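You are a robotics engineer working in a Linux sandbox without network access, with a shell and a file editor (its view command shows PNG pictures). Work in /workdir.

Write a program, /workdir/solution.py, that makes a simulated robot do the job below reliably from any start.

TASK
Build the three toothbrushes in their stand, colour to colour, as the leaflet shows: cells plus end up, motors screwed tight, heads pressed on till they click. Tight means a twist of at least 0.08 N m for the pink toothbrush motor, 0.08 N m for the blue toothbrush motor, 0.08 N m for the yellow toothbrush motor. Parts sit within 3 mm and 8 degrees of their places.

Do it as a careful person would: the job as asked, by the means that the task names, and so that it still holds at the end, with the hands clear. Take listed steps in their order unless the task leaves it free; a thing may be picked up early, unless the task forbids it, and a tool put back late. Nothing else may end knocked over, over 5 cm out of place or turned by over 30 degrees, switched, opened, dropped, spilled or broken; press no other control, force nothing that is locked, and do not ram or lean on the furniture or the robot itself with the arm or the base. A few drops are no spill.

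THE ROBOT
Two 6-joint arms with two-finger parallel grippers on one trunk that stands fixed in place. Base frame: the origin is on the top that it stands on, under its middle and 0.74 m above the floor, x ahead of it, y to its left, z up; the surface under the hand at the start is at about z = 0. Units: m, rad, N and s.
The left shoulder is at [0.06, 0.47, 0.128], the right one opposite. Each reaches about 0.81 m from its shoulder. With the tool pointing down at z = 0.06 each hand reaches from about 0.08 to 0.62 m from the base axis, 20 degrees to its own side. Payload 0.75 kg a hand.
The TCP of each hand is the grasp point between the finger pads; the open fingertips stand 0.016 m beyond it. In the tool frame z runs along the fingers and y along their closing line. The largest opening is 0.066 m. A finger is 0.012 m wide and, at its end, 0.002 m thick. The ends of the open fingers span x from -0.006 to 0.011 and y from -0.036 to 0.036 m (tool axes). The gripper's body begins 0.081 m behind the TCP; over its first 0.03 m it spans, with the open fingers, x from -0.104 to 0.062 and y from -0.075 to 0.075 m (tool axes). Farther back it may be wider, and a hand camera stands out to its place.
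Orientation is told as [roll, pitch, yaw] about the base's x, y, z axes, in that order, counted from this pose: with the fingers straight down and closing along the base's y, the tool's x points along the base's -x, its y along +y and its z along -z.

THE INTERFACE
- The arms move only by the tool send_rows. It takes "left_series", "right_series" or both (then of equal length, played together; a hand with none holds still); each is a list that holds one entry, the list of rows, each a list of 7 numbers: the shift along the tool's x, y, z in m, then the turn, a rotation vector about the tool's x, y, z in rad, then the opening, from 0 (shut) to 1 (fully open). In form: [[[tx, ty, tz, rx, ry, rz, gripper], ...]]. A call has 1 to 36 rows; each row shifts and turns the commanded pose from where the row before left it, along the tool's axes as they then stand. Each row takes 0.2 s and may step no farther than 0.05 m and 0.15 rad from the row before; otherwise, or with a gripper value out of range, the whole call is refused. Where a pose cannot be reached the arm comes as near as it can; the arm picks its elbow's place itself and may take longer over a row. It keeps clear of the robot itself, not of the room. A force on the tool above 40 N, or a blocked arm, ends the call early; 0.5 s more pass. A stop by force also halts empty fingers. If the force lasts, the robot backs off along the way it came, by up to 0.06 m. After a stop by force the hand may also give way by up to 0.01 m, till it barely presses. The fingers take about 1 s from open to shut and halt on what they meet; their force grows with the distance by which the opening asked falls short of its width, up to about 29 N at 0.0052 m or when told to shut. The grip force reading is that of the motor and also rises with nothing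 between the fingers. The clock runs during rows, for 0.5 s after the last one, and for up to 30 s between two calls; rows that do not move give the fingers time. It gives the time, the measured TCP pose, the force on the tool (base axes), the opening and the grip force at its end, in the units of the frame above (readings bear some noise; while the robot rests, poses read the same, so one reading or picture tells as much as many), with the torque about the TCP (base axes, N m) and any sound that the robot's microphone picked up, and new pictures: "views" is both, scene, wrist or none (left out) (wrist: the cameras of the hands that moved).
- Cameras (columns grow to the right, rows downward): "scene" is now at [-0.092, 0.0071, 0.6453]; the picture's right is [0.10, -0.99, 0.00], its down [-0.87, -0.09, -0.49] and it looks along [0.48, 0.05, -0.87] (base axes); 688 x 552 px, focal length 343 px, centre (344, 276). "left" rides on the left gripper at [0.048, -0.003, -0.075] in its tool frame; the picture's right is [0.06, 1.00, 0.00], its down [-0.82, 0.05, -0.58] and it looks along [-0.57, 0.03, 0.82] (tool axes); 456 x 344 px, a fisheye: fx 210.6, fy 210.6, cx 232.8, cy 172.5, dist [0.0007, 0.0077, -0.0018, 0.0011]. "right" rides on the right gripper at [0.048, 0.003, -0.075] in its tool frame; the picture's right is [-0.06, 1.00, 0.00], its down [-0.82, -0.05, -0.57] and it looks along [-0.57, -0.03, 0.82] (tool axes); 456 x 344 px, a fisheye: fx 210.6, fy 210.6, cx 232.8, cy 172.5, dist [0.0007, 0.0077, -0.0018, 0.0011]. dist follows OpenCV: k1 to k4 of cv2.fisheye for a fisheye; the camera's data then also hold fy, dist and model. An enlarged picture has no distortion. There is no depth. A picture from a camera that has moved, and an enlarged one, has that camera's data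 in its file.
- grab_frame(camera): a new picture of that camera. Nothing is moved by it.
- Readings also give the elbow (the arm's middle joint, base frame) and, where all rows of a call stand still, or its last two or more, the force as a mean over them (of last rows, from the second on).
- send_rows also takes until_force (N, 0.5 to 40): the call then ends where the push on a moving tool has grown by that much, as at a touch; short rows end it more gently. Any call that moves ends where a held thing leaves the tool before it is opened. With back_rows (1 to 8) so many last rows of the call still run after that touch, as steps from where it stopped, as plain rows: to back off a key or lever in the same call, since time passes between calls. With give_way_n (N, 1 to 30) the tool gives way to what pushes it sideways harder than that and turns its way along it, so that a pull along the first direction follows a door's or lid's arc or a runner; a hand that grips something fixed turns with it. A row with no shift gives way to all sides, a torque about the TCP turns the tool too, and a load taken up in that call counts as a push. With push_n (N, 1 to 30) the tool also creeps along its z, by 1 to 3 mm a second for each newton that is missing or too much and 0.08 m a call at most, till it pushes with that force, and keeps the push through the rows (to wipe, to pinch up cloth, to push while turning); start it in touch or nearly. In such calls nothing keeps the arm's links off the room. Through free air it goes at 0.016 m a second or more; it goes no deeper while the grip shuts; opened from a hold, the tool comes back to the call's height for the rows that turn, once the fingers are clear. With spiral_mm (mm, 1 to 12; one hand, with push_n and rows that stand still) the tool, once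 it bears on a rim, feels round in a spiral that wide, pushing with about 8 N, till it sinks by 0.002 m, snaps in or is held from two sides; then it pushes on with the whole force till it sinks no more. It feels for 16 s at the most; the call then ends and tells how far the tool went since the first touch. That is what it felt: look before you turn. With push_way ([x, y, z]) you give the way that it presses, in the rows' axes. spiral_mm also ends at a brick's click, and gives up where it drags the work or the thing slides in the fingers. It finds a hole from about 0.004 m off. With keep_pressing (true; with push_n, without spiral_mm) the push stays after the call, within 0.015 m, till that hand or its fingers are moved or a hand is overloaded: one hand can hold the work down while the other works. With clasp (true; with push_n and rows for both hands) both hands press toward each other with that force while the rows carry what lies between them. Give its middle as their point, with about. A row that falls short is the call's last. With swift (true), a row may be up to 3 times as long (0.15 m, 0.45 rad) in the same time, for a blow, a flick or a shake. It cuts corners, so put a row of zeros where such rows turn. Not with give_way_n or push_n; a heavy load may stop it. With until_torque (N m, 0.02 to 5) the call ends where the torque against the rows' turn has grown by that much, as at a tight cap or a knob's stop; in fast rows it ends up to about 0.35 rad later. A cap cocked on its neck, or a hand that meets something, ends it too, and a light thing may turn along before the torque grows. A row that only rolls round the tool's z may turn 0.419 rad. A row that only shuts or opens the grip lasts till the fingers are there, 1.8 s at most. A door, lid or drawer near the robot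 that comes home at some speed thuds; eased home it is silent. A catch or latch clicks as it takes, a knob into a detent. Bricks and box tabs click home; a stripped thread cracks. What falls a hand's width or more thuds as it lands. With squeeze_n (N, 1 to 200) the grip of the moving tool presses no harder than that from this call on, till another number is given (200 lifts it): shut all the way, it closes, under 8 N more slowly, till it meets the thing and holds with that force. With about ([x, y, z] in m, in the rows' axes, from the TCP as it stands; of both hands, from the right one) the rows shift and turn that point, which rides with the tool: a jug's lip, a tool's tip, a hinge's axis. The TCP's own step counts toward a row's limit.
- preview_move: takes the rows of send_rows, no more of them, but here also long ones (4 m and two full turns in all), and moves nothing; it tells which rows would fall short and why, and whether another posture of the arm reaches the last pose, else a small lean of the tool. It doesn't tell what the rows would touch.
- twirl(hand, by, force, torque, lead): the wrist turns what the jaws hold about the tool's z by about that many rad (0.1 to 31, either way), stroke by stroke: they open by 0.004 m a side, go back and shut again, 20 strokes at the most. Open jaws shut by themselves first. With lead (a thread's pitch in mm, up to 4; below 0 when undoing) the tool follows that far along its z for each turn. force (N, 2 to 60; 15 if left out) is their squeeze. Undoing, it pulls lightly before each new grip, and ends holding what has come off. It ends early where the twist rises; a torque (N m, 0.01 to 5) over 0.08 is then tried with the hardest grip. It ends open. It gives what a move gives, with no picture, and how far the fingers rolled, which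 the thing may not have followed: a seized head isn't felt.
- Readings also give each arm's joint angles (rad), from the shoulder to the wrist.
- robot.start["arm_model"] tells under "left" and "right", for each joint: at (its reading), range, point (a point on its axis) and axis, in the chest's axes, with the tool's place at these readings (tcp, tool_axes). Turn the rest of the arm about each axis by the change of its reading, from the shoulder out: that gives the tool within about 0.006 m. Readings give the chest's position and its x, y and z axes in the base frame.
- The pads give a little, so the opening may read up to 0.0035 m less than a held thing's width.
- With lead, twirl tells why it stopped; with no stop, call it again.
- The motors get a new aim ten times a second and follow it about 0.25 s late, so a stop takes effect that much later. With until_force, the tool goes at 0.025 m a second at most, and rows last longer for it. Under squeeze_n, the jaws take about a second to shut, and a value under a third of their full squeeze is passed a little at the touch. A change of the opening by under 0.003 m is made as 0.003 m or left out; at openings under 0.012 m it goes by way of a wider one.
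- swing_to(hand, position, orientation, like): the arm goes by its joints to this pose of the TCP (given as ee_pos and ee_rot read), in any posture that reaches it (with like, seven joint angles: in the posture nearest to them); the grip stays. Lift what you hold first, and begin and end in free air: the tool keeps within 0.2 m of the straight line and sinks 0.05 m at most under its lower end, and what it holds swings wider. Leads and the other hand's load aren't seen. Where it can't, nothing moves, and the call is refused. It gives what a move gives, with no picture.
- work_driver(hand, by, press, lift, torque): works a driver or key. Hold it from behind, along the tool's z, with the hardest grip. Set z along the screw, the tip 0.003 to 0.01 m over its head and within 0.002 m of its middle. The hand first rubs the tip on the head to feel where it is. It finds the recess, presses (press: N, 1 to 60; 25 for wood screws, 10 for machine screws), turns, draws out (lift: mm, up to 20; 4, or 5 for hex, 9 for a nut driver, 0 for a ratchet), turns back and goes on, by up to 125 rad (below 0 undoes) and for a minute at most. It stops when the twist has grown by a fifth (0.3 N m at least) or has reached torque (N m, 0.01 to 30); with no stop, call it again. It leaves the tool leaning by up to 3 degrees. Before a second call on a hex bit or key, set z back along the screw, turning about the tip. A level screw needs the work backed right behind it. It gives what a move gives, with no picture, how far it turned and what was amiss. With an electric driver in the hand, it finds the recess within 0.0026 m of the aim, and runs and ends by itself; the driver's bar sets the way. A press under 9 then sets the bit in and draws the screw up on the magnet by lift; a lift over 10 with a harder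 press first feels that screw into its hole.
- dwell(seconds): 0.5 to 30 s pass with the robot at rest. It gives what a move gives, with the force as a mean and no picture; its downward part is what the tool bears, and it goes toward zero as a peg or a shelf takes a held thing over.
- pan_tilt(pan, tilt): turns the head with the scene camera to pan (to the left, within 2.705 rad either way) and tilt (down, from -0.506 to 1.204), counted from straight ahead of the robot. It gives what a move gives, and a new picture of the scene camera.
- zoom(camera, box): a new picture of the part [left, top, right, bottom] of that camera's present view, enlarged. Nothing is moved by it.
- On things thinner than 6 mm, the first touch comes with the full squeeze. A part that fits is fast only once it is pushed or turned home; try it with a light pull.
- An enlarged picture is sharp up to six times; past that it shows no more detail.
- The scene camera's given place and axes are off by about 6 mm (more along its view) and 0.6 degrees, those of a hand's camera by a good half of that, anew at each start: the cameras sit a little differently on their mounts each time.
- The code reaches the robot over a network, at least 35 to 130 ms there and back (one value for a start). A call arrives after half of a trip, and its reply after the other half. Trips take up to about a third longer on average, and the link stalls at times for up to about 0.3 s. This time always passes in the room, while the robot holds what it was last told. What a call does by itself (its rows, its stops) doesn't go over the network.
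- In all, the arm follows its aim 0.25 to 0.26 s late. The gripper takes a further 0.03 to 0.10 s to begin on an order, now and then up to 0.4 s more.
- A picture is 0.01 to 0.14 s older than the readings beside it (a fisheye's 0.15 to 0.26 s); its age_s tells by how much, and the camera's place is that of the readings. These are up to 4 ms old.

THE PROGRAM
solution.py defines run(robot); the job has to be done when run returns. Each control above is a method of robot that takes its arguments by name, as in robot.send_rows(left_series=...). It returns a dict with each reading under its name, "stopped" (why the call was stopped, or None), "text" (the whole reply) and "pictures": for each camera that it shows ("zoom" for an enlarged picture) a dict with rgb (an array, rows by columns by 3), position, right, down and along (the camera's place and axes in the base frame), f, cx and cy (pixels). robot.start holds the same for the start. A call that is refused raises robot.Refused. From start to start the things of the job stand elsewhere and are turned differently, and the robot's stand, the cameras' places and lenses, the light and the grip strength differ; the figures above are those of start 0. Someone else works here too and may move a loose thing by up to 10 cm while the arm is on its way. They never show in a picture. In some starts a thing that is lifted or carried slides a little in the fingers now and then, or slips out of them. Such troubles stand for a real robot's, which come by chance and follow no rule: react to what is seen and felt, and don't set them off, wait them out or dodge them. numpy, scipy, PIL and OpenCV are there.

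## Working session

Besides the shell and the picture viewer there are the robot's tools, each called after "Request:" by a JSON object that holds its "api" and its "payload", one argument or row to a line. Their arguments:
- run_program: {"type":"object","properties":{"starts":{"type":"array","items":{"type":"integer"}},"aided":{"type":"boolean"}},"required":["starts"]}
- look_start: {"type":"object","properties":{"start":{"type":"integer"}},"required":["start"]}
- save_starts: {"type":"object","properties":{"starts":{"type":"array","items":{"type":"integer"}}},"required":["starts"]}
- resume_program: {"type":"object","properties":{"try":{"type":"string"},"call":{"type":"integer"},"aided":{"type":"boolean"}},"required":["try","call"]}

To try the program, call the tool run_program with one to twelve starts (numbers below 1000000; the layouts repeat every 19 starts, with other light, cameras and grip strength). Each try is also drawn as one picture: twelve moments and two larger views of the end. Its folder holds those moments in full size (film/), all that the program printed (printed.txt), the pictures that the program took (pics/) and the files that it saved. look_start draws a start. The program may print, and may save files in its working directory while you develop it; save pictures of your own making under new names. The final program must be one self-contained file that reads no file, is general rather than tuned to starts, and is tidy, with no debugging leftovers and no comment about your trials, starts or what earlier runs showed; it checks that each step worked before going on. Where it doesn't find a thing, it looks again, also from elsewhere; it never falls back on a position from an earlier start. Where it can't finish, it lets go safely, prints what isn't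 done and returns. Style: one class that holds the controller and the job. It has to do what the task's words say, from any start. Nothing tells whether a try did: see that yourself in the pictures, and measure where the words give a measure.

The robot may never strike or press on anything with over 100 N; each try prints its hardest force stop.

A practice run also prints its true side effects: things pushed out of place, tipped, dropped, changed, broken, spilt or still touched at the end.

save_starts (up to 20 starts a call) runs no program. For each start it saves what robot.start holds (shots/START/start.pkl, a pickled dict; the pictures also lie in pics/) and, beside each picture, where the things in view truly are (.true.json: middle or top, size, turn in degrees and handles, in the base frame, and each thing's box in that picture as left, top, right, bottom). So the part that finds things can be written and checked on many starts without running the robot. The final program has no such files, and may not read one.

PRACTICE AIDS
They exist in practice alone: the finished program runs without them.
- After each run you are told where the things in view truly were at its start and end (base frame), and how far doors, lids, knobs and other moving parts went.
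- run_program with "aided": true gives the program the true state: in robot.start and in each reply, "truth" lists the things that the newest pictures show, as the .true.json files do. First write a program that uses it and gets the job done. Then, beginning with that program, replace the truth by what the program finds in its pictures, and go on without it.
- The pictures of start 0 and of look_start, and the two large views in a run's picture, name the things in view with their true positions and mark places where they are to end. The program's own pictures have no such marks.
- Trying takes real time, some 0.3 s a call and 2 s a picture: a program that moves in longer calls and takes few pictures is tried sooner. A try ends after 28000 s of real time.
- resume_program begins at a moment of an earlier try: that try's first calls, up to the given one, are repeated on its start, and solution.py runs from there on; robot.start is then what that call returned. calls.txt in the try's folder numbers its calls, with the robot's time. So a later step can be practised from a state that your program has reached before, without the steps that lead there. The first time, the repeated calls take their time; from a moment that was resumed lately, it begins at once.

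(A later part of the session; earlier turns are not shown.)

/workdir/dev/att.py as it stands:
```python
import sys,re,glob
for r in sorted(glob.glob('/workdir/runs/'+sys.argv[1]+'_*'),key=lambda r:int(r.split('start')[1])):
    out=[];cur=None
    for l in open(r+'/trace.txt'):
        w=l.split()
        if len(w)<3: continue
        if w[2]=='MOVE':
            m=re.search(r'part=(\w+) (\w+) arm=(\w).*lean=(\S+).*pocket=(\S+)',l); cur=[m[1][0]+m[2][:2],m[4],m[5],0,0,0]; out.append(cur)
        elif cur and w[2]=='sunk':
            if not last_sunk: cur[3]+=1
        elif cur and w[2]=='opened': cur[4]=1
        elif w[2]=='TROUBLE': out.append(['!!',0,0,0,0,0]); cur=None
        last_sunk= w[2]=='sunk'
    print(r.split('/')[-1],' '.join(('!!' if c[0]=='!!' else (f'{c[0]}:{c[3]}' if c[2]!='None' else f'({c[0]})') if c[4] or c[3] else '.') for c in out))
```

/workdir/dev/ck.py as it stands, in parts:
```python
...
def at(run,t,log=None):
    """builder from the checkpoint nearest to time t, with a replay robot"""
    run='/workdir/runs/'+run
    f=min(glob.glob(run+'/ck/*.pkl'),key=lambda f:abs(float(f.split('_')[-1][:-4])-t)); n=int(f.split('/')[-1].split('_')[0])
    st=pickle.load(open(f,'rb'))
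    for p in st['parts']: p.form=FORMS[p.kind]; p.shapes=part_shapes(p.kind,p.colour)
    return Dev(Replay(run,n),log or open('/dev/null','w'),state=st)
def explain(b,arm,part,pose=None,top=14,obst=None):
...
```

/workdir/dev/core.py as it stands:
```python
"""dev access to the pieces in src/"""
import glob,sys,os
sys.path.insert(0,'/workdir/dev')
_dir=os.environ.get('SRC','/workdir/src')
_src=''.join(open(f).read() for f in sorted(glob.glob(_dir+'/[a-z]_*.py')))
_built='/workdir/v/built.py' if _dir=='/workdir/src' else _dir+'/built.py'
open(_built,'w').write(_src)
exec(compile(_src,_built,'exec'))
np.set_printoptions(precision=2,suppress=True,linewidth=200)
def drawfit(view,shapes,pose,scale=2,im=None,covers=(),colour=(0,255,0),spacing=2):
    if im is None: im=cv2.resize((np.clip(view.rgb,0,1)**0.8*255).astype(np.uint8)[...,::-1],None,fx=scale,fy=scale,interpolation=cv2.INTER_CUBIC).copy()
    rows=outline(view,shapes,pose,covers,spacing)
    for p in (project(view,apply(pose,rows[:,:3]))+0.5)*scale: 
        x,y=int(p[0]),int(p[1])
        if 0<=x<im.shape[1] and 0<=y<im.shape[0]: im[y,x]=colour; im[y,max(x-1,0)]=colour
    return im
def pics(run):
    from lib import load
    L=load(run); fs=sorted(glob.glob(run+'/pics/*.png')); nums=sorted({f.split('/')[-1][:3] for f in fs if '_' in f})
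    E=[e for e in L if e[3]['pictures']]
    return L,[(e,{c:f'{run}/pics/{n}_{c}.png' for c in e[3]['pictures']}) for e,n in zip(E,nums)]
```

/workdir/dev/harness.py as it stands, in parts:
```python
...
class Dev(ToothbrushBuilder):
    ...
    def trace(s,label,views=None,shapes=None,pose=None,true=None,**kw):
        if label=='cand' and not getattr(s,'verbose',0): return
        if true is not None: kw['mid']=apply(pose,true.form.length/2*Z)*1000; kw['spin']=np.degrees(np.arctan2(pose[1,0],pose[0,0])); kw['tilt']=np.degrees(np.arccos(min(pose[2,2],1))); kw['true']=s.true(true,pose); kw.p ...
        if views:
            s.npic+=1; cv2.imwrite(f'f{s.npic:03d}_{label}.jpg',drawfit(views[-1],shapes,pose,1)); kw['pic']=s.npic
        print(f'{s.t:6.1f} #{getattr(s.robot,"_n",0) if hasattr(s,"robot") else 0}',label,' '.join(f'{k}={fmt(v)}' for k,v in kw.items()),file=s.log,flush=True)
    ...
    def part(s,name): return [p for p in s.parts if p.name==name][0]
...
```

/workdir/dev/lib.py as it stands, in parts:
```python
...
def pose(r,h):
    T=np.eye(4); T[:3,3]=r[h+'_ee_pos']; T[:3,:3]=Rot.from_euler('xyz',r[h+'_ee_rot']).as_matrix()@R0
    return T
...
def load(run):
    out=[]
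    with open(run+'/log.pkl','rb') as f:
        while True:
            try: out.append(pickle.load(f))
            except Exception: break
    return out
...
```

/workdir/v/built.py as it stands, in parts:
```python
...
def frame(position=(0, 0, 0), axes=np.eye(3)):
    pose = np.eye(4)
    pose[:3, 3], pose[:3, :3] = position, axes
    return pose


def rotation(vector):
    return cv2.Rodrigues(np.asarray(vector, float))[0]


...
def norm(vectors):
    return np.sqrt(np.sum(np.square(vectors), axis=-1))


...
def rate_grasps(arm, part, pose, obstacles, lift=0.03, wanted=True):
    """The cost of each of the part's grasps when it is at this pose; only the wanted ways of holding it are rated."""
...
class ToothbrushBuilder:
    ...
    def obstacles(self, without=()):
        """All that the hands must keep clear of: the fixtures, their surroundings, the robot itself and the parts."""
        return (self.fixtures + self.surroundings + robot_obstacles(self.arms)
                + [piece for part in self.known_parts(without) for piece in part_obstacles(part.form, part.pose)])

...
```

View /workdir/runs/030_start43/film.png

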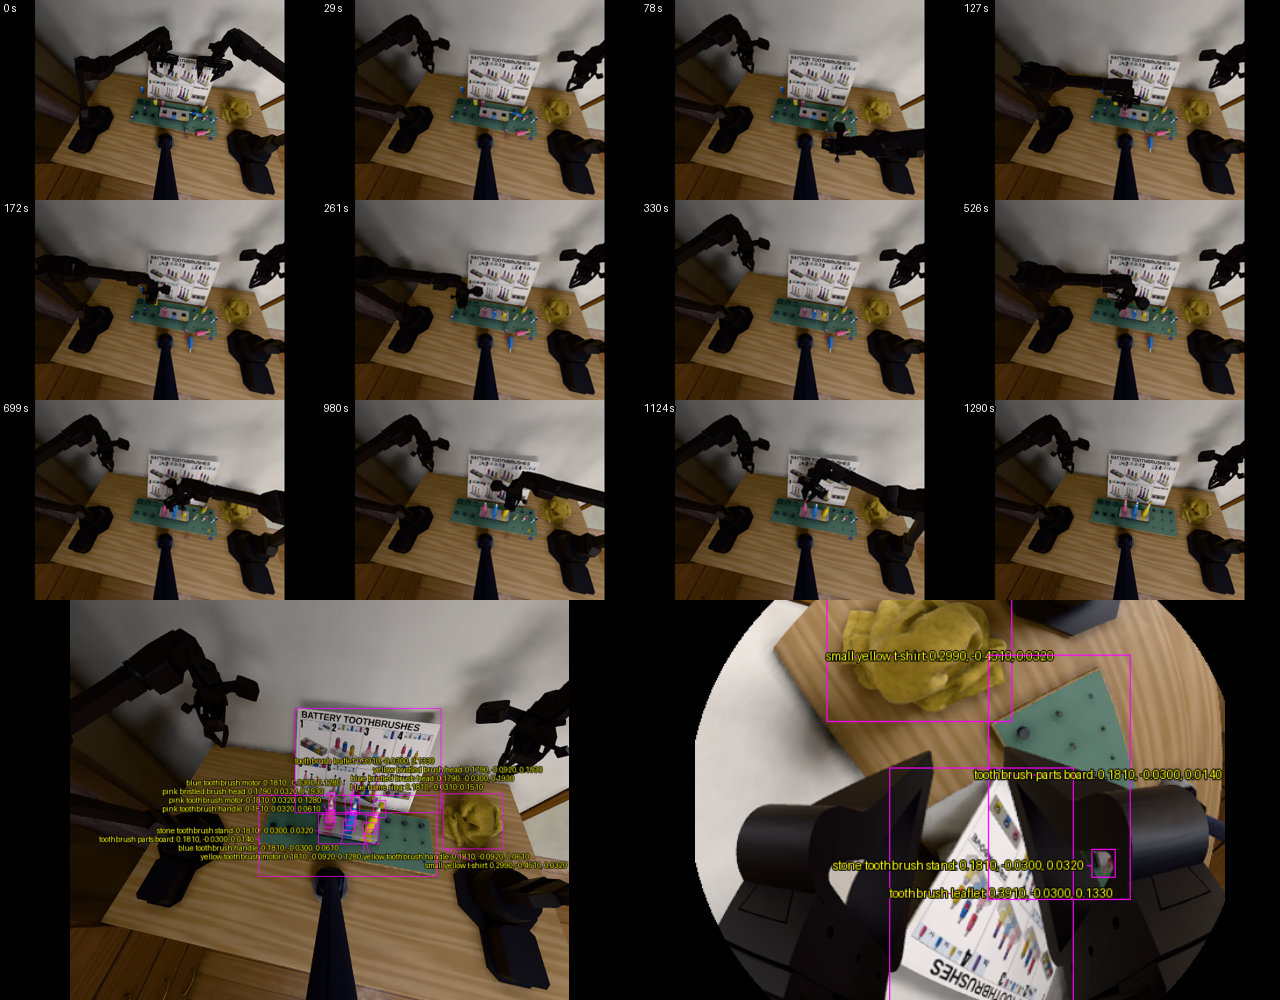

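```bash
cd /workdir; cat > dev/ends.py <<'E'
"""last truth of each part in aided runs: offsets from their places"""
import sys; sys.path.insert(0,'/workdir/dev')
from harness import *
for run in sorted(glob.glob(f'/workdir/runs/{sys.argv[1]}_*')):
    T={}; cells={}; L=load(run); x0=None
    for e in L:
        for t in e[3].get('truth',[]):
            if x0 is None and 'pink bristled' in t['name']: x0=np.array(t['centre'])*[1,1,0]+[.002,.191,0]
    for e in L:
        for t in e[3].get('truth',[]):
            T[t['name']]=t; c=np.array(t['centre'])-x0
            if t['name'].endswith('cell') and abs(c[2]-.082)<.002 and abs(c[0])<.004: cells[round(c[1]/.062)]=t.get('tilt')
    worst=0; out=[]
    for c,y in (('pink',.062),('blue',0),('yellow',-.062)):
        for k,z,x in (('handle',.061,0),('motor',.128,0),('ring',.151,0),('head',.193,-.002)):
            t=[T[n] for n in T if n.startswith(c) and n.endswith(k)][0]; d=np.array(t['centre'])-x0-[x,y,z]; worst=max(worst,norm(d))
            if norm(d)>.0021 or t.get('tilt',0) not in(0,1,2,178,179,180): out.append(f'{c} {k} {d*1000} t{t.get("tilt")}')
    tr=open(run+'/trace.txt').read()
    print(run.split('/')[-1],f'worst {worst*1000:.1f} cells',cells,'yaws',[T[n]['yaw'] for n in T if n.endswith('head')],'tight',tr.count('STOP why=the twist'),'snaps',tr.count("'heard': 'snap'"),'thud',tr.count('thud'),*out)
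E
python3 dev/ends.py 030; python3 dev/att.py 030
```

```text
030_start19 worst 0.0 cells {0: 0, 1: 0, -1: 0} yaws [-89.0, -94.0, -92.0] tight 3 snaps 3 thud 0
030_start21 worst 1.0 cells {1: 0, 0: 0, -1: 0} yaws [-91.0, -90.0, -90.0] tight 3 snaps 3 thud 0
030_start22 worst 1.4 cells {1: 0, 0: 0, -1: 0} yaws [-92.0, -93.0, -92.0] tight 3 snaps 3 thud 0
030_start28 worst 1.0 cells {0: 0, 1: 0, -1: 0} yaws [-92.0, -93.0, -91.0] tight 3 snaps 3 thud 0
030_start31 worst 1.0 cells {0: 0, 1: 0, -1: 0} yaws [-92.0, -92.0, -89.0] tight 3 snaps 3 thud 0
030_start34 worst 1.0 cells {0: 0, 1: 0, -1: 0} yaws [-91.0, -91.0, -92.0] tight 3 snaps 3 thud 0
030_start37 worst 1.4 cells {0: 0, 1: 0, -1: 0} yaws [-92.0, -92.0, -90.0] tight 3 snaps 3 thud 0
030_start39 worst 1.0 cells {0: 0, -1: 0, 1: 0} yaws [-96.0, -93.0, -92.0] tight 3 snaps 3 thud 0
030_start43 worst 1.0 cells {1: 0, 0: 0, -1: 0} yaws [-92.0, -92.0, -90.0] tight 3 snaps 3 thud 0
030_start44 worst 1.0 cells {1: 0, 0: 0, -1: 0} yaws [-91.0, -93.0, -91.0] tight 3 snaps 3 thud 0
030_start46 worst 1.0 cells {1: 0, 0: 0, -1: 0} yaws [-92.0, -92.0, -90.0] tight 3 snaps 3 thud 0
030_start49 worst 1.0 cells {1: 0, 0: 0, -1: 0} yaws [-94.0, -92.0, -89.0] tight 3 snaps 3 thud 0
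030_start19 yha:1 pha:1 bha:1 dce:1 dce:2 dce:2 bmo:1 ymo:1 (pmo) pmo:1 yri:1 pri:1 bri:1 bhe:1 yhe:1 phe:1
030_start21 pha:1 yha:1 bha:1 dce:1 dce:1 dce:1 bmo:1 ymo:1 (pmo) pmo:1 pri:1 yri:1 bri:1 bhe:1 phe:1 yhe:1
030_start22 yha:1 bha:1 pha:1 dce:2 dce:1 dce:1 pmo:1 bmo:1 ymo:1 yri:1 pri:1 . bri:1 bhe:1 yhe:1 . !! phe:1
030_start28 (bmo) yha:1 pha:1 (bha) bha:1 dce:1 dce:1 dce:1 bmo:1 ymo:1 (pmo) pmo:1 yri:1 pri:1 bri:1 bhe:1 phe:1 yhe:1
030_start31 (bmo) yha:1 pha:1 bha:1 dce:1 dce:1 (dce) (dce) dce:1 bmo:2 ymo:1 (pmo) pmo:1 bri:1 yri:1 pri:1 bhe:1 phe:1 yhe:1
030_start34 yha:1 . pha:1 !! . (bha) bha:1 dce:1 dce:2 dce:2 ymo:1 pmo:1 bmo:1 yri:1 pri:1 bri:1 bhe:1 yhe:1 phe:1
030_start37 (bmo) pha:1 bha:1 . yha:1 . !! dce:1 dce:2 dce:1 bmo:1 ymo:1 (pmo) pmo:1 pri:1 yri:1 bri:1 bhe:1 phe:1 yhe:1
030_start39 . pha:1 yha:1 bha:1 dce:1 (dce) dce:2 . . (dce) dce:1 pmo:1 ymo:1 (bmo) bmo:1 bri:1 pri:1 yri:1 bhe:1 yhe:1 phe:1
030_start43 (bmo) pha:1 . yha:1 bha:1 dce:1 dce:1 dce:1 pmo:1 bmo:1 ymo:1 yri:1 . !! pri:1 bri:1 bhe:1 phe:1 yhe:1
030_start44 (ymo) . (pri) bha:1 pha:1 yha:1 dce:2 dce:1 dce:1 pmo:1 bmo:1 ymo:1 yri:1 bri:1 pri:1 bhe:1 phe:1 yhe:1
030_start46 yha:1 pha:1 bha:1 dce:1 dce:1 dce:1 bmo:1 ymo:1 (pmo) pmo:1 pri:1 bri:1 yri:1 bhe:1 phe:1 yhe:1
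030_start49 (bmo) . pha:1 yha:1 . bha:1 dce:1 dce:1 (dce) . !! . !! dce:1 pmo:1 bmo:1 ymo:1 pri:1 bri:1 . yri:1 bhe:1 phe:1 yhe:1
```

```bash
cd /workdir; for r in 22 37; do echo "== $r"; n=$(grep -n TROUBLE runs/030_start$r/trace.txt | head -1 | cut -d: -f1); sed -n "$((n-12)),$((n+3))p" runs/030_start$r/trace.txt | cut -c1-200; grep -A400 TROUBLE runs/030_start$r/trace.txt | grep "FOUND\|MOVE" | head -16 | cut -c1-120; done; echo == 34; grep "MOVE\|TROUBLE\|name=blue handle\|part=blue handle\|PREVIEW\|rerated" runs/030_start34/trace.txt | head -22 | cut -c1-220
```

```text
== 22
1225.5 #654 CHECKPOINT what= cpu=125
1225.5 #654 MOVE part=pink head arm=left cost=1.23 lean=36 w=14 pocket=0 goal=[  0.   62.  155.5]
1231.8 #655 travelled arm=right lack=0.44 d=[ 0.3  0.3 -1.4 -5.9  2.  -0.6] trim=[ 0.2  0.9  2.9  1.2 -2.5 -2.6]
1240.8 #657 travelled arm=left lack=1.15 d=[-1.3  1.2 -2.   0.1  1.3  1.5] trim=[-0.2  1.3 -5.1  0.7  4.5 -2.9]
1240.8 #659 look arm=left hits=80.8 share=0.557 d=[-0.   0.1  0.7  3.7  0.3 -2.4] n=145
1240.8 #659 refit part=pink head hits=213 share=0.72 d=[ 1.  -0.5  0.1 -2.9  2.  52.4] mid=[   1.2 -191.5   51.3] spin=2.35 tilt=0.064 true=[  -2. -191.   52.]y-90.0t0 pic=78
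1240.8 #659   rerated costs=[2.8 2.9] change=[ 1.  -0.5  0.1 -2.9  2.  52.4]
1245.1 #663   homed n=2 d=[-0.7  0.   1.3]
1247.3 #664   near d=[-0.4  0.1 -1.   0.6 -1.2  0.2] op=29.9
1248.1 #665   homed n=0 d=[-0.3 -0.  -0.1]
1250.1 #667   shut op=12.2 d=[-1.3  1.2 -3.5  1.3 -1.5  3.5]
1251.1 #668 SHORT lag=[  0.1  21.6 -43.3   6.8  23.8 -15.3] q=[ 1.5  1.   0.6 -0.5  1.2  1.1]
1251.9 #669 TROUBLE why=the left arm falls short of its aim
1262.3 #674 travelled arm=left lack=-5.55e-14 d=[-0.5 -2.1  0.4 -5.7 -1.   1.7] trim=[-0.5 -1.1  1.8  1.   0.8 -1.5]
1262.3 #676 look arm=left hits=17 share=0.531 d=[-0.5  0.4 -0.4 -0.   1.7  1.9] n=32
1262.3 #676 load part=pink head hits=120 share=0.489 d=[ 1.  -0.  -1.2 13.9 -5.9 15.8] n=2 mid=[-125.5 -200.2   58.2] spin=-61.1 tilt=0.651 true=[-127. -199.   58.]y-153.0t1 pic=79
1298.4 #712 FOUND name=pink head hits=70.7 share=0.594 least=0.55
1301.7 #713 MOVE part=pink head arm=left cost=0.97 lean=24 w=14 pocket=0 goal=[  0.   62.  155.5]
== 37
 232.3 #166 refit part=yellow handle hits=197 share=0.909 d=[-0.2  0.  -0.  -1.  -2.3  0.5] mid=[ -0.3 -61.9  61. ] spin=0.028 tilt=0.145 true=[  0. -62.  61.]y90.0t0 pic=13
 233.8 #167 CHECKPOINT what= cpu=67.2
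 233.8 #167 MOVE part=dry cell arm=left cost=0.489 lean=12 w=14 pocket=0 goal=[ 0. 62. 60.]
 248.3 #168 travelled arm=left lack=-1.12 d=[ 2.   0.6 -0.4  6.4 -0.3 -5. ] trim=[ 3.2  3.5 -3.  -1.1  0.8  4.3]
 248.3 #170 look arm=left hits=69.1 share=0.813 d=[ 1.2  1.4  0.2 -0.9 -0.3  1.3] n=85
 248.3 #170 refit part=dry cell hits=84.8 share=0.701 d=[-0.   0.2  0.   0.1  0.5  0. ] mid=[-102.9  281.    25.1] spin=6.62e-05 tilt=0.104 true=[-103.  281.   25.]y19.0t0 pic=14
 248.3 #170   rerated costs=[2. 2.] change=[-0.   0.2  0.   0.1  0.5  0. ]
 250.5 #172   homed n=0 d=[0.1 0.  0.4]
 251.5 #173   near d=[-0.5  0.1  0.5 -0.6 -2.5  1.5] op=30.1
 252.4 #174   homed n=0 d=[-0.5  0.  -0.3]
 254.4 #176   shut op=12.5 d=[-0.8 -0.1 -0.8 -1.6  0.3  0.8]
 255.7 #177 STOP why=stopped in row 2 (left hand): the held thing left the tool; the commanded pose is now the measured one
 255.7 #177 TROUBLE why=the left arm was stopped: stopped in row 2 (left hand): the held thing left the tool; the commanded pose is now the measured one
 265.6 #183 travelled arm=left lack=-9 d=[-0.1  1.3  0.7 -1.2 -3.4  1.1] trim=[ 0.8  1.1 -0.4  0.3  0.2  0.6]
 268.3 #189 scene hits=462 share=0.731 d=[-0.1 -0.  -0.9 -0.1  5.7  0.3]
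 268.3 #190 look arm=left hits=41 share=0.789 d=[ 0.3  2.3 -0.7  2.5  1.3 -0.9] n=52
 287.4 #209 FOUND name=yellow motor hits=179 share=0.878 least=0.55
 287.4 #209 FOUND name=blue motor hits=166 share=0.877 least=0.55
 287.4 #209 FOUND name=pink head hits=273 share=0.697 least=0.55
 287.4 #209 FOUND name=pink motor hits=122 share=0.897 least=0.55
 287.4 #209 FOUND name=yellow head hits=232 share=0.632 least=0.55
 287.4 #209 FOUND name=dry cell hits=94 share=0.729 least=0.55
 287.4 #209 FOUND name=dry cell hits=77.8 share=0.734 least=0.55
 287.4 #209 FOUND name=blue head hits=116 share=0.629 least=0.55
 287.4 #209 FOUND name=pink ring hits=80.4 share=0.894 least=0.5
 287.4 #209 FOUND name=yellow ring hits=93.5 share=0.834 least=0.5
 287.4 #209 FOUND name=blue ring hits=71.1 share=0.9 least=0.5
 287.4 #209 FOUND name=dry cell hits=39.7 share=0.601 least=0.5
 297.4 #210 MOVE part=dry cell arm=left cost=0.316 lean=0 w=14 pocket=1 goal=[ 0.  0. 60.]
 341.4 #243 MOVE part=dry cell arm=left cost=0.51 lean=12 w=14 pocket=0 goal=[ 0. 62. 60.]
 390.3 #288 MOVE part=dry cell arm=right cost=0.303 lean=0 w=14 pocket=2 goal=[  0. -62.  60.]
 432.6 #320 MOVE part=blue motor arm=right cost=1.07 lean=58 w=25 pocket=1 goal=[ 0.  0. 94.]
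== 34
  29.5 #34 FOUND name=blue handle hits=153 share=0.892 least=0.55
  43.6 #35 MOVE part=yellow handle arm=left cost=0.0064 lean=0 w=26 pocket=2 goal=[  0. -62.  26.]
  58.5 #38   rerated costs=[2.  1.9] change=[  0.5   0.3   0.   -0.1  -0.2 -61.9]
  90.9 #72 MOVE part=pink handle arm=left cost=0.00695 lean=0 w=26 pocket=0 goal=[ 0. 62. 26.]
 101.8 #75   rerated costs=[2.  0.1] change=[  -3.9    4.7    0.     4.1   -9.1 2090.8]
 103.4 #76 MOVE part=pink handle arm=left cost=0.0236 lean=0 w=26 pocket=0 goal=[ 0. 62. 26.]
 114.2 #79   rerated costs=[2. 2.] change=[ 1.   0.1  0.  -1.   0.6  6.3]
 140.1 #105 TROUBLE why=no handle is found within reach
 177.2 #137 FOUND name=blue handle hits=126 share=0.713 least=0.55
 186.8 #138 MOVE part=blue handle arm=left cost=5.11 lean=90 w=26 pocket=None goal=[-160.  155.   13.]
 204.4 #141 refit part=blue handle hits=180 share=0.949 d=[    2.3     0.4    -0.6 -2984.3   147.4    54.1] mid=[158.5 292.9  12.2] spin=-93.8 tilt=90.1 true=[158. 294.  12.]y87.0t90 pic=8
 204.4 #141   rerated costs=[3.1 inf] change=[    2.     -0.    -16.7 -2984.3   147.4    54.1]
 206.0 #142 MOVE part=blue handle arm=left cost=3.11 lean=90 w=26 pocket=None goal=[-160.  155.   13.]
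 217.7 #145 refit part=blue handle hits=172 share=0.895 d=[ -0.2  -0.3  -0.1 131.7 -13.7   6.5] mid=[158.3 292.8  12.4] spin=-84.9 tilt=89.7 true=[158. 294.  12.]y87.0t90 pic=9
 217.7 #145   rerated costs=[2.2 3.6] change=[ -0.3  -1.2   0.4 131.7 -13.7   6.5]
 242.8 #162 load part=blue handle hits=150 share=0.87 d=[ 0.5 -0.3 -0.2 10.8 -1.  -5. ] n=1 mid=[-161.5  118.4   33.7] spin=-170 tilt=89.9 true=[-163.  118.   33.]y0.0t90 pic=10
 248.8 #169 refit part=blue handle hits=185 share=0.974 d=[ 0.5  0.1 -0.5 -1.  84.2 -3.7] mid=[-159.4  121.8   12.6] spin=-179 tilt=89.9 true=[-160.  122.   12.]y0.0t90 pic=11
 250.3 #170 MOVE part=blue handle arm=left cost=1.22 lean=58 w=26 pocket=1 goal=[ 0.  0. 26.]
 260.2 #173 refit part=blue handle hits=162 share=0.866 d=[ 0.5 -1.  -0.  -1.4 -7.   0.1] mid=[-159.   120.8   12.6] spin=-178 tilt=89.9 true=[-160.  122.   12.]y0.0t90 pic=12
 260.2 #173   rerated costs=[2.4 2.3] change=[ 0.5 -1.   0.1 -1.4 -7.   0.1]
 276.0 #184 load part=blue handle hits=113 share=0.816 d=[ 0.3  0.1  0.  -6.7 -1.2  2. ] n=1 mid=[-0.9  0.8 95.5] spin=0.664 tilt=0.982 true=[-1.  1. 96.]y91.0t1 pic=13
 284.7 #194 refit part=blue handle hits=94.4 share=0.787 d=[ 0.   0.3 -0.1  0.9  0.3 -1.5] mid=[ 0.   0.3 60.9] spin=-0.0852 tilt=0.0544 true=[ 0.  0. 61.]y90.0t0 pic=14
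```

```bash
cd /workdir; grep -v "look\|travelled\|CHECK\|scene\|FOUND name=[pby]\|clutter\|near" runs/030_start49/trace.txt | awk '$1>290 && $1<620' | cut -c1-200
```

```text
 294.7 #187 refit part=dry cell hits=99.3 share=0.835 d=[-0.3  0.2  0.   0.   6.5  0. ] mid=[-29.9 191.   38.6] spin=0.00071 tilt=0.392 true=[-30. 191.  39.]y-90.0t0 pic=16
 294.7 #187   rerated costs=[2. 2.] change=[0.  0.2 0.  0.  6.5 0. ]
 297.5 #190   homed n=1 d=[0.  0.1 0.5]
 302.5 #196   homed n=4 d=[-0.7  0.3  0.2]
 304.4 #198   shut op=12.3 d=[ -0.7   0.3   0.3   2.4 -11.2 -25.4]
 308.6 #202 load part=dry cell hits=113 share=0.64 d=[  0.7   0.6  -2.5 -12.3  -8.7   1.2] n=1 mid=[  0.2  63.4 135.9] spin=0.0534 tilt=2.12 true=[  0.  63. 135.]y-90.0t2 pic=17
 308.6 #202 stack top=pink handle hits=118 share=0.927 at=[-0.2 61.5 96.1] axis=[-0.2 -0.8] pic=18
 308.6 #202   room room=[1.6] slack=[0.7]
 315.1 #210   homed n=7 d=[ 0.  -0.2  0.1]
 315.9 #211   sunk at=[ 0.3 61.6 91. ] F=[-0.2  2.2  0.4]
 316.9 #212   lower f=0 d=[ 2.1 -0.1 23.2] F=[ 1.5 -7.2  0.7] click=False
 317.9 #213   lower f=0 d=[ 0.9  0.2 16.5] F=[ 1.3 -0.6  2.2] click=False
 318.9 #214   lower f=0 d=[ 1.1 -0.3  8.4] F=[0.3 0.  2.3] click=False
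 319.9 #215   lower f=0 d=[ 1.1 -0.4  0.4] F=[0.7 0.3 2.8] click=False
 321.6 #217   opened d=[-0.   0.1  0.2  1.   0.3 -1. ] foot=[ 1.  61.4 59.7]
 323.6 #220 refit part=dry cell hits=39.1 share=0.724 d=[ 0.4 -0.3  1.   3.   4.4 -4.4] mid=[ 0.5 61.6 83. ] spin=-0.253 tilt=0.306 true=[ 0. 61. 82.]y-90.0t0 pic=19
 324.9 #221 MOVE part=dry cell arm=left cost=0.306 lean=0 w=14 pocket=1 goal=[ 0.  0. 60.]
 335.1 #224 refit part=dry cell hits=96.5 share=0.656 d=[-0.4  0.2  0.  -2.9  7.9  0. ] mid=[ -1.2 258.1  39.2] spin=0.00126 tilt=0.298 true=[ -1. 258.  39.]y154.0t0 pic=20
 335.1 #224   rerated costs=[2. 2.] change=[ 0.1  0.3  0.  -2.9  7.9  0. ]
 337.1 #226   homed n=0 d=[-0.5  0.7  1.5]
 339.6 #229   homed n=1 d=[0.3 0.2 0.2]
 341.6 #231   shut op=12.5 d=[ 1.5 -0.1  0.4 -3.8  3.8  0.8]
 346.6 #235 load part=dry cell hits=111 share=0.613 d=[-0.1 -1.1 -1.1 22.8 -7.5  4.4] n=1 mid=[ -1.2   3.2 135.1] spin=-15.4 tilt=2.23 true=[ -2.   3. 134.]y139.0t2 pic=21
 346.6 #235 stack top=blue handle hits=99.8 share=0.846 at=[ 0.6  0.3 96. ] axis=[0.9 0.5] pic=22
 346.6 #235   room room=[3.] slack=[0.5]
 353.3 #243   homed n=7 d=[-0.2 -0.3  0.6]
 354.1 #244   sunk at=[ 0.7 -0.9 90.9] F=[-0.4  3.1 -0.4]
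 355.1 #245   lower f=0 d=[ 0.3 -1.4 24.9] F=[  1.3 -10.1   0.5] click=False
 356.1 #246   lower f=0 d=[ 0.2 -1.6 19.5] F=[ 1.4 -8.7  1.2] click=False
 357.1 #247   lower f=0 d=[ 0.5 -3.  17.1] F=[ 1.2 -6.6  0.9] click=False
 357.8 #248   lower f=3 d=[-0.  -1.5 16.7] F=[ 1.1 -6.6 -0.6] click=False
 358.6 #249   lower f=6 d=[-0.8  2.   6.9] F=[-2.   5.1 -1.2] click=False
 359.4 #250   lower f=6 d=[ 0.8 -1.5  2.4] F=[ 1.6 -6.6  0.6] click=False
 360.2 #251   lower f=6 d=[-0.1 -1.3 -1.7] F=[ 1.9 -8.6  2.2] click=False
 362.1 #253   opened d=[  0.6  -2.5   4.9 -11.2  -0.9  -0.1] foot=[ 0.4 -1.  58.4]
 364.1 #256 refit part=dry cell hits=43.1 share=0.756 d=[ 0.6 -0.   0.8  0.1  6.   5.1] mid=[ 0.7 -0.  82.8] spin=0.29 tilt=0.341 true=[ 1. -1. 82.]y140.0t0 pic=23
 365.4 #257 MOVE part=dry cell arm=right cost=7.84 lean=105 w=14 pocket=None goal=[-135. -200.    7.]
 386.4 #261 refit part=dry cell hits=140 share=0.643 d=[-1.7  0.2 -2.1 -7.4 59.   5.3] mid=[-125.   -11.7    6. ] spin=110 tilt=88.9 true=[-124.  -12.    7.]y-83.0t90 pic=24
 386.4 #261   rerated costs=[3.7 4.4] change=[-0.9  0.2 -1.4 -7.4 59.   5.3]
 390.1 #265   homed n=2 d=[-0.1  0.1 -0.2]
 391.9 #267   homed n=0 d=[ 0.2  0.1 -0.7]
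 393.6 #269   shut op=12.3 d=[ 0.2  0.3 -0.5 -2.1  5.9 -5.1]
 398.5 #273 load part=dry cell hits=157 share=0.757 d=[ 1.4 -0.  -3.3  1.4 31.7  4.5] n=1 mid=[-160.1 -199.7   29.6] spin=-8.44 tilt=91.7 true=[-162. -200.   29.]y-96.0t91 pic=25
 400.7 #275   lower f=0 d=[-0.5  0.7  2.1] F=[ 1.9 -3.4 13.7] click=False
 401.5 #276   lower f=0 d=[-0.7  1.2  2. ] F=[ 0.6 -1.  12.5] click=False
 402.2 #277   lower f=2 d=[-0.8  1.6  2. ] F=[ 0.9  0.9 15. ] click=False
 404.0 #279   opened d=[ 0.1 -0.1  0.1 -1.9 -0.1  0.6] foot=[-135.7 -198.5    7.7]
 406.0 #282 refit part=dry cell hits=153 share=0.706 d=[-2.1 -3.2 -0.5 -0.   8.1 -0.9] mid=[-162.8 -201.7    6.7] spin=180 tilt=89.5 true=[-162. -202.    7.]y-90.0t90 pic=26
 407.3 #283 MOVE part=dry cell arm=right cost=3.07 lean=47 w=14 pocket=2 goal=[  0. -62.  60.]
 425.1 #287 refit part=dry cell hits=116 share=0.647 d=[ 0.8  0.5  1.8 -0.  -9.7 -3.6] mid=[-162.  -201.2    8.3] spin=-0.814 tilt=90.1 true=[-162. -202.    7.]y-90.0t90 pic=27
 425.1 #287   rerated costs=[3.1 2.6] change=[ 0.7  0.6  1.4 -0.  -9.7 -3.6]
 427.1 #289   homed n=0 d=[ 0.8  0.2 -0.2]
 430.4 #293   homed n=2 d=[ 0.3 -0.3 -0.4]
 432.3 #295   shut op=12.3 d=[ 0.2 -0.4 -0.4 -5.2  0.8  1.9]
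 435.4 #297 STOP why=stopped in row 8 (right hand): the held thing left the tool; the commanded pose is now the measured one
 435.4 #297 TROUBLE why=the right arm was stopped: stopped in row 8 (right hand): the held thing left the tool; the commanded pose is now the measured one
 466.0 #329 FOUND name=dry cell hits=98.5 share=0.782 least=0.55
 475.3 #330 MOVE part=dry cell arm=right cost=2.95 lean=58 w=14 pocket=2 goal=[  0. -62.  60.]
 491.0 #333 refit part=dry cell hits=161 share=0.798 d=[ 1.4  0.4 -0.1 -0.  -1.1  5.5] mid=[-170.3 -198.7    7.8] spin=0.377 tilt=89.7 true=[-172. -199.    7.]y-89.0t90 pic=28
 491.0 #333   rerated costs=[2.4 2.3] change=[ 1.4  0.7 -0.  -0.  -1.1  5.5]
 493.0 #335   homed n=0 d=[ 0.3  0.6 -0.3]
 496.4 #339   homed n=2 d=[-0.5  0.4  0.4]
 498.4 #341   shut op=12.1 d=[-0.9  0.4  0.6 -5.4  7.7 -4.8]
 500.7 #342 STOP why=stopped in row 5 (right hand): the held thing left the tool; the commanded pose is now the measured one
 500.7 #342 TROUBLE why=the right arm was stopped: stopped in row 5 (right hand): the held thing left the tool; the commanded pose is now the measured one
 532.9 #374 FOUND name=dry cell hits=101 share=0.773 least=0.55
 542.5 #375 MOVE part=dry cell arm=right cost=4.43 lean=72 w=14 pocket=2 goal=[  0. -62.  60.]
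 556.8 #378 refit part=dry cell hits=174 share=0.769 d=[ 1.1  0.3 -0.2 -0.1 -3.1 -2.5] mid=[-165.1 -198.6    7.5] spin=-2.33 tilt=89.6 true=[-166. -199.    7.]y-93.0t90 pic=29
 556.8 #378   rerated costs=[3.1 3. ] change=[ 1.1  0.2 -0.1 -0.1 -3.1 -2.5]
 559.6 #381   homed n=1 d=[ 0.2 -0.4  0.4]
 564.5 #387   homed n=4 d=[-0.9 -0.3  0. ]
 566.4 #389   shut op=12.3 d=[ -1.5  -0.2  -0.1 -12.4   9.2 -36.1]
 574.2 #393 load part=dry cell hits=117 share=0.818 d=[ 0.8 -1.5 -0.3 10.2 -3.1 31.7] n=1 mid=[  1.  -61.5 132.9] spin=30.3 tilt=3.76 true=[  2. -61. 132.]y-45.0t4 pic=30
 574.2 #393 stack top=yellow handle hits=94.5 share=0.909 at=[  0.1 -62.5  95.9] axis=[ 0.1 -0.8] pic=31
 574.2 #393   room room=[-2.] slack=[0.6]
 576.0 #395   homed n=1 d=[-0.1  0.2  1. ]
 576.8 #396   sunk at=[  0.6 -63.   90.7] F=[ 0.3 -2.1  0.9]
 577.8 #397   lower f=0 d=[-0.1  0.1 22.4] F=[ 1.1 -0.1  0.6] click=False
 578.8 #398   lower f=0 d=[-0.1 -1.9 14.8] F=[-1.1  0.9  1.4] click=False
 579.7 #399   lower f=0 d=[-0.1 -1.7  7.7] F=[0.4 0.  0.5] click=False
 580.7 #400   lower f=0 d=[-0.7  0.   1.9] F=[-0.4 -0.7  4.4] click=False
 581.5 #401   lower f=0 d=[-0.7  0.1  1.9] F=[ 0.1 -0.9  3.7] click=False
 582.2 #402   lower f=3 d=[-0.6  0.6  1.9] F=[0.4 0.  6.1] click=False
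 583.0 #403   lower f=6 d=[-0.4 -0.1  1.6] F=[ 0.2 -0.6  9.9] click=False
 584.8 #405   opened d=[ 0.2 -0.1  0.5  1.5 -0.3 -3.2] foot=[ -0.2 -62.9  62. ]
 586.8 #408 refit part=dry cell hits=49.9 share=0.78 d=[ 0.1 -0.2  0.4  1.7  1.3 -1.3] mid=[  0.2 -62.2  82.4] spin=-0.0745 tilt=0.126 true=[  0. -62.  82.]y-46.0t0 pic=32
 588.1 #409 MOVE part=pink motor arm=right cost=0.109 lean=0 w=25 pocket=0 goal=[ 0. 62. 94.]
 605.8 #413 refit part=pink motor hits=152 share=0.804 d=[ 0.  -0.2  0.   2.1 -2.8 -0. ] mid=[  60.3 -247.2   54.2] spin=-0.00034 tilt=0.208 true=[  60. -247.   55.]y-90.0t0 pic=33
 605.8 #413   rerated costs=[2.1 2.1] change=[-0.1 -0.3  0.   2.1 -2.8 -0. ]
 609.4 #417   homed n=2 d=[-0.5 -0.6 -0. ]
 613.1 #420   homed n=1 d=[-0.4 -0.   0.3]
 615.2 #422   shut op=23.1 d=[ -0.3  -0.2   0.6 -10.8  13.5   0.4]
```

```bash
cd /workdir; cat > dev/calls.py <<'E'
"""calls.py RUN a b arm [name]: readings of calls a..b"""
import sys; sys.path.insert(0,'/workdir/dev')
from harness import *
run,a,b,h=sys.argv[1],int(sys.argv[2]),int(sys.argv[3]),sys.argv[4]
for e in load('/workdir/runs/'+run):
    if a<=e[0]<=b and e[1] not in('zoom','grab_frame'):
        r=e[3]; print(e[0],e[1],len(e[2].get(h+'_series',[[]])[0]),f"t={r['t']:.1f}",np.array(r[h+'_ee_pos'])*1000,'F',r[h+'_contact_force'],'op',r[h+'_opening'],'gf',r[h+'_gripper_force'],[(np.array(t['centre'])*1000,t.get('tilt')) for t in r.get('truth',[]) if len(sys.argv)>5 and sys.argv[5] in t['name']][:3],{k:v for k,v in r.items() if 'short' in k or k=='heard'})
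E
python3 dev/calls.py 030_start22 663 674 left "pink bristled"; python3 dev/calls.py 030_start37 172 180 left cell;  python3 dev/calls.py 030_start49 293 299 right cell; python3 dev/calls.py 030_start49 340 344 right cell
```

```text
663 send_rows 1 t=1245.1 [ 201.2 -151.4   82.5] F [0.5, -9.8, -1.3] op 0.0299 gf 0.1 [(array([ 229., -171.,   52.]), 0)] {}
664 send_rows 8 t=1247.3 [ 228.1 -165.6   39.2] F [0.3, 8.6, 0.0] op 0.0299 gf 0.1 [(array([ 229., -171.,   52.]), 0)] {}
665 send_rows 1 t=1248.1 [ 230.3 -166.8   36.8] F [-1.1, 11.0, -0.2] op 0.0299 gf 0.1 [(array([ 229., -171.,   52.]), 0)] {}
666 send_rows 1 t=1248.9 [ 230.5 -166.    33.2] F [0.9, -9.9, 0.4] op 0.0299 gf 0.2 [(array([ 229., -171.,   52.]), 0)] {}
667 send_rows 1 t=1250.1 [ 229.3 -165.6   33.4] F [-0.4, -0.2, 0.6] op 0.0122 gf 33.1 [(array([ 229., -170.,   52.]), 0)] {}
668 send_rows 2 t=1251.1 [ 229.2 -163.9   63.7] F [0.9, -0.8, -2.6] op 0.0122 gf 32.5 [(array([ 229., -168.,   82.]), 0)] {}
669 swing_to 0 t=1251.9 [ 228.9 -164.5   64.7] F [0.7, -6.2, 0.5] op 0.0122 gf 33.1 [(array([ 228., -169.,   83.]), 0)] {}
670 send_rows 16 t=1255.8 [ 227.  -147.9  275.5] F [0.3, 0.9, -2.3] op 0.0122 gf 33.3 [(array([ 225., -148.,  294.]), 15)] {}
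671 swing_to 0 t=1256.6 [ 227.4 -148.9  274.9] F [-0.2, 0.6, -1.5] op 0.0122 gf 32.8 [(array([ 226., -148.,  293.]), 16)] {}
672 send_rows 0 t=1257.5 [ 227.4 -148.8  275.2] F [-0.4, 0.5, -2.1] op 0.0122 gf 33.2 [(array([ 226., -148.,  294.]), 16)] {}
673 swing_to 0 t=1258.3 [ 227.4 -148.5  275.4] F [-0.1, 0.9, -0.8] op 0.0122 gf 32.7 [(array([ 226., -148.,  294.]), 16)] {}
674 send_rows 14 t=1262.3 [ 106.4 -175.4   41.1] F [-0.2, -1.9, 1.6] op 0.0122 gf 33.0 [(array([ 104., -179.,   58.]), 1)] {}
172 send_rows 2 t=250.5 [ 69.  241.2  77.9] F [0.0, -1.2, 1.7] op 0.0301 gf 0.0 [(array([122.,  79.,  39.]), 0), (array([ 88., 205.,  39.]), 0), (array([ 78., 251.,  25.]), 0)] {}
173 send_rows 2 t=251.5 [ 68.6 245.1  60.4] F [0.5, -0.2, 2.1] op 0.0301 gf 0.0 [(array([122.,  79.,  39.]), 0), (array([ 88., 205.,  39.]), 0), (array([ 78., 251.,  25.]), 0)] {}
174 send_rows 1 t=252.4 [ 68.7 245.9  55.7] F [0.2, -0.6, 1.8] op 0.0301 gf 0.0 [(array([122.,  79.,  39.]), 0), (array([ 88., 205.,  39.]), 0), (array([ 78., 251.,  25.]), 0)] {}
175 send_rows 1 t=253.2 [ 68.6 246.   55.3] F [-0.4, -1.3, -0.2] op 0.0301 gf 0.1 [(array([122.,  79.,  39.]), 0), (array([ 88., 205.,  39.]), 0), (array([ 78., 251.,  25.]), 0)] {}
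176 send_rows 1 t=254.4 [ 68.4 245.7  55.2] F [0.6, -1.4, 0.0] op 0.0125 gf 29.7 [(array([122.,  79.,  39.]), 0), (array([ 88., 205.,  39.]), 0), (array([ 77., 251.,  25.]), 1)] {}
177 send_rows 2 t=255.7 [ 68.  245.4  85.3] F [0.6, -0.3, -2.5] op 0.0 gf 22.0 [(array([122.,  79.,  39.]), 0), (array([ 88., 205.,  39.]), 0), (array([ 78., 248.,  26.]), 0)] {}
178 send_rows 1 t=256.7 [ 68.  245.5  85.4] F [0.2, 0.0, 0.1] op 0.006 gf 0.2 [(array([122.,  79.,  39.]), 0), (array([ 88., 205.,  39.]), 0), (array([ 78., 248.,  25.]), 0)] {}
179 send_rows 14 t=260.1 [ 69.1 245.4 254.5] F [-0.9, 2.2, -2.4] op 0.006 gf 0.2 [(array([122.,  79.,  39.]), 0), (array([ 88., 205.,  39.]), 0), (array([ 78., 248.,  25.]), 0)] {}
180 swing_to 0 t=260.9 [ 69.  245.4 254.7] F [-0.3, -0.2, -1.1] op 0.006 gf 0.0 [(array([122.,  79.,  39.]), 0), (array([ 88., 205.,  39.]), 0), (array([ 78., 248.,  25.]), 0)] {}
293 send_rows 1 t=430.4 [ -10.8 -238.7   16.4] F [0.1, -0.4, -1.2] op 0.0304 gf 0.1 [(array([  19., -232.,    7.]), 90), (array([181.,  31.,  82.]), 0), (array([182., -31.,  82.]), 0)] {}
294 send_rows 1 t=431.1 [ -10.9 -238.8   16.4] F [-0.9, 0.7, -0.9] op 0.0304 gf 0.2 [(array([  19., -232.,    7.]), 90), (array([181.,  31.,  82.]), 0), (array([182., -31.,  82.]), 0)] {}
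295 send_rows 1 t=432.3 [ -10.9 -238.9   16.4] F [-1.1, 0.3, 0.4] op 0.0123 gf 30.9 [(array([  19., -232.,    7.]), 90), (array([181.,  31.,  82.]), 0), (array([182., -31.,  82.]), 0)] {}
296 send_rows 2 t=433.3 [ -11.1 -239.    44.7] F [0.1, -0.1, -3.1] op 0.0123 gf 30.9 [(array([  19., -233.,   36.]), 90), (array([181.,  31.,  82.]), 0), (array([182., -31.,  82.]), 0)] {}
297 send_rows 36 t=435.4 [   0.3 -233.5  155.8] F [1.0, 0.7, -3.2] op 0.0 gf 21.8 [(array([   9., -229.,    7.]), 90), (array([181.,  31.,  82.]), 0), (array([182., -31.,  82.]), 0)] {}
298 send_rows 0 t=436.4 [   0.1 -233.6  155.7] F [-0.3, 0.7, 0.2] op 0.0 gf 21.6 [(array([   9., -229.,    7.]), 90), (array([181.,  31.,  82.]), 0), (array([182., -31.,  82.]), 0)] {}
299 swing_to 0 t=437.2 [   0.1 -233.7  155.7] F [-0.1, 0.1, 0.2] op 0.0 gf 21.5 [(array([   9., -229.,    7.]), 90), (array([181.,  31.,  82.]), 0), (array([182., -31.,  82.]), 0)] {}
340 send_rows 1 t=497.2 [  29.5 -224.2   24. ] F [0.1, 1.6, -1.2] op 0.0299 gf 0.0 [(array([   9., -229.,    7.]), 90), (array([181.,  31.,  82.]), 0), (array([182., -31.,  82.]), 0)] {}
341 send_rows 1 t=498.4 [  29.1 -224.4   24. ] F [-0.4, -0.7, -0.2] op 0.0121 gf 31.1 [(array([   9., -229.,    7.]), 90), (array([181.,  31.,  82.]), 0), (array([182., -31.,  82.]), 0)] {}
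342 send_rows 5 t=500.7 [  28.9 -225.2   55.4] F [-0.7, -0.2, -0.6] op 0.0 gf 24.7 [(array([  15., -229.,    7.]), 90), (array([181.,  31.,  82.]), 0), (array([182., -31.,  82.]), 0)] {}
343 send_rows 0 t=501.5 [  28.9 -225.2   55.4] F [0.5, 0.3, -0.5] op 0.0 gf 23.8 [(array([  15., -229.,    7.]), 90), (array([181.,  31.,  82.]), 0), (array([182., -31.,  82.]), 0)] {}
344 swing_to 0 t=502.3 [  28.9 -225.2   55.4] F [-0.5, 0.7, -0.4] op 0.0 gf 24.5 [(array([  15., -229.,    7.]), 90), (array([181.,  31.,  82.]), 0), (array([182., -31.,  82.]), 0)] {}
```

```bash
cd /workdir; export OMP_NUM_THREADS=1; cat dev/ck.py dev/u5.py; ls runs/030_start34/ck | head -8; grep -h SHORT runs/02[79]*/trace.txt | cut -c1-150
```

```text
import sys; sys.path.insert(0,'/workdir/dev')
from harness import *
def at(run,t,log=None):
    """builder from the checkpoint nearest to time t, with a replay robot"""
    run='/workdir/runs/'+run
    f=min(glob.glob(run+'/ck/*.pkl'),key=lambda f:abs(float(f.split('_')[-1][:-4])-t)); n=int(f.split('/')[-1].split('_')[0])
    st=pickle.load(open(f,'rb'))
    for p in st['parts']: p.form=FORMS[p.kind]; p.shapes=part_shapes(p.kind,p.colour)
    return Dev(Replay(run,n),log or open('/dev/null','w'),state=st)
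def explain(b,arm,part,pose=None,top=14,obst=None):
    pose=part.pose if pose is None else pose
    g=all_grasps(part.kind); obst=b.obstacles([part]) if obst is None else obst; rows=[]
    for w in range(len(g.widths)):
        for s in range(24):
            T=pose@g.poses[w,s]
            if T[2,2]>0.1 or abs(T[2,1])>0.9: continue
            ways=np.array([T@frame(-g.backoffs[w]*k*Z) for k in (0,.25,.6,1)]+[shifted(T,.03*Z)]); J=joints_for(arm,ways)
            gap=gaps(*arm_balls(arm,J,hand_balls(g.widths[w]+.005)),obst,0.01)
            lim=np.minimum(J-arm.limits[:,0],arm.limits[:,1]-J).min(0)
            rows.append((min(foot_room(arm,J).min()*1000+10,gap[:,:18].min()*3000,gap[:,18:].min()*1000+2,lim.min()*100-10),w//len(LEANS),np.degrees(LEANS[w%len(LEANS)]),s*15,np.degrees(np.arccos(-T[2,2])),T[2,1],foot_room(arm,J).min()*1000,gap[:,:18].min()*1000,gap[:,18:].min()*1000,lim.argmin(),lim.min(),slack(arm,J,1).min()))
    for r in sorted(rows,reverse=True)[:top]: print('sc %.1f grip %d lean %4.0f spin %3d tilt %3.0f cl %.2f foot %.0f tips %.1f clear %.1f lim q%d %.2f slack %.2f'%r)
from ck import *
b=at(sys.argv[1],float(sys.argv[2])); p=b.part(sys.argv[3]); print(p.pose[:3]*[1,1,1,1000]); 
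for a in b.arms: a.barred=[]; a.shunned=[]
flip=lambda T: T@frame(0.008*Z,rotation(np.pi*X))
for T in (p.pose,flip(p.pose)):
  for a in b.arms:
    c=rate_grasps(a,p,T,b.obstacles([p])); print(a.name,'axis',T[:3,2],'min',c.min(), 'n',np.isfinite(c).sum())
    if a.name in sys.argv[4:]: explain(b,a,p,T,10)
105_140.10.pkl
138_186.80.pkl
142_206.00.pkl
170_250.30.pkl
195_286.10.pkl
229_328.20.pkl
269_370.70.pkl
317_419.70.pkl
 447.7 #281 SHORT lag=[-18.6  31.3  52.7 -13.1 -74.5   1.3] q=[ 1.1 -0.2  2.5 -0.2  1.3  2.8]
  84.9 #61 SHORT lag=[ 20.8  11.4  46.4  -2.5 -63.4  20.2] q=[1.5 0.6 1.2 0.2 1.3 1.5]
```

```bash
cd /workdir; export OMP_NUM_THREADS=1; cat > /tmp/t.py <<'E'
import sys; sys.path.insert(0,'/workdir/dev')
from ck import *
for t in (140.1,186.8,206):
    b=at('030_start34',t); p=b.part('blue handle'); print(t,p.pose[:3]*[1,1,1,1000],[np.round(s.centre*1000) for s in b.surroundings])
    for a in b.arms[:1]:
        for spin in range(0,360,45):
            c=rate_grasps(a,p,p.pose@frame(axes=rotation(np.radians(spin)*Z)),b.obstacles([p])); print('  spin',spin,round(c.min(),2),end='')
        print()
    explain(b,b.arms[0],p,top=4)
E
python3 /tmp/t.py
```

```text
140.1 [[ -0.005    0.0589   0.9983 122.6937]
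 [  0.0913   0.9941  -0.0582 296.1351]
 [ -0.9958   0.0908  -0.0104   9.6744]] [array([218.,   0., 115.]), array([ 125., -440.,   34.]), array([  85., -380.,   30.])]
  spin 0 inf  spin 45 inf  spin 90 inf  spin 135 inf  spin 180 inf  spin 225 inf  spin 270 inf  spin 315 inf
sc -0.4 grip 1 lean  -90 spin 345 tilt  10 cl -0.17 foot 214 tips -0.1 clear 10.0 lim q1 0.88 slack 0.37
sc -0.6 grip 1 lean  105 spin 180 tilt  15 cl -0.09 foot 119 tips 0.2 clear -2.6 lim q5 0.36 slack 0.26
sc -0.7 grip 0 lean  -90 spin 345 tilt  10 cl -0.17 foot 223 tips -0.2 clear 9.9 lim q1 0.85 slack 0.38
sc -0.9 grip 1 lean -120 spin   0 tilt  30 cl 0.09 foot 147 tips -0.3 clear 8.0 lim q2 0.84 slack 0.11
186.8 [[  0.0476  -0.0295   0.9984 121.2098]
 [  0.3131  -0.9488  -0.043  294.5183]
 [  0.9485   0.3146  -0.036   12.8812]] [array([218.,   0., 115.]), array([ 150., -450.,   30.]), array([  75., -360.,   20.]), array([  85., -450.,   16.])]
  spin 0 0.77  spin 45 0.99  spin 90 0.77  spin 135 0.99  spin 180 0.77  spin 225 0.99  spin 270 0.77  spin 315 0.99
sc 9.0 grip 1 lean -105 spin 195 tilt  13 cl -0.06 foot 185 tips 3.0 clear 7.4 lim q1 1.00 slack 0.38
sc 7.3 grip 1 lean -120 spin 195 tilt  28 cl -0.06 foot 144 tips 2.4 clear 10.0 lim q2 0.82 slack 0.02
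sc 7.2 grip 1 lean  120 spin  15 tilt  28 cl 0.06 foot 76 tips 2.4 clear 10.0 lim q5 0.40 slack 0.01
sc 7.0 grip 1 lean -135 spin 195 tilt  43 cl -0.06 foot 105 tips 2.3 clear 8.6 lim q5 0.48 slack -0.07
206 [[ -0.0111   0.0573   0.9983 123.547 ]
 [ -0.1662   0.9844  -0.0584 294.9631]
 [ -0.986   -0.1666  -0.0014  12.2827]] [array([218.,   0., 115.]), array([ 150., -450.,   30.]), array([  75., -360.,   20.]), array([  85., -450.,   16.])]
  spin 0 0.22  spin 45 0.82  spin 90 0.22  spin 135 0.82  spin 180 0.22  spin 225 0.82  spin 270 0.22  spin 315 0.82
sc 8.8 grip 1 lean  -90 spin   0 tilt  10 cl -0.17 foot 213 tips 2.9 clear 10.0 lim q1 0.89 slack 0.38
sc 8.7 grip 0 lean  -90 spin   0 tilt  10 cl -0.17 foot 223 tips 2.9 clear 10.0 lim q1 0.86 slack 0.38
sc 7.8 grip 1 lean -120 spin  15 tilt  30 cl 0.09 foot 147 tips 2.6 clear 10.0 lim q2 0.84 slack 0.11
sc 7.7 grip 1 lean -135 spin  15 tilt  45 cl 0.09 foot 108 tips 2.6 clear 8.3 lim q2 0.62 slack 0.09
```

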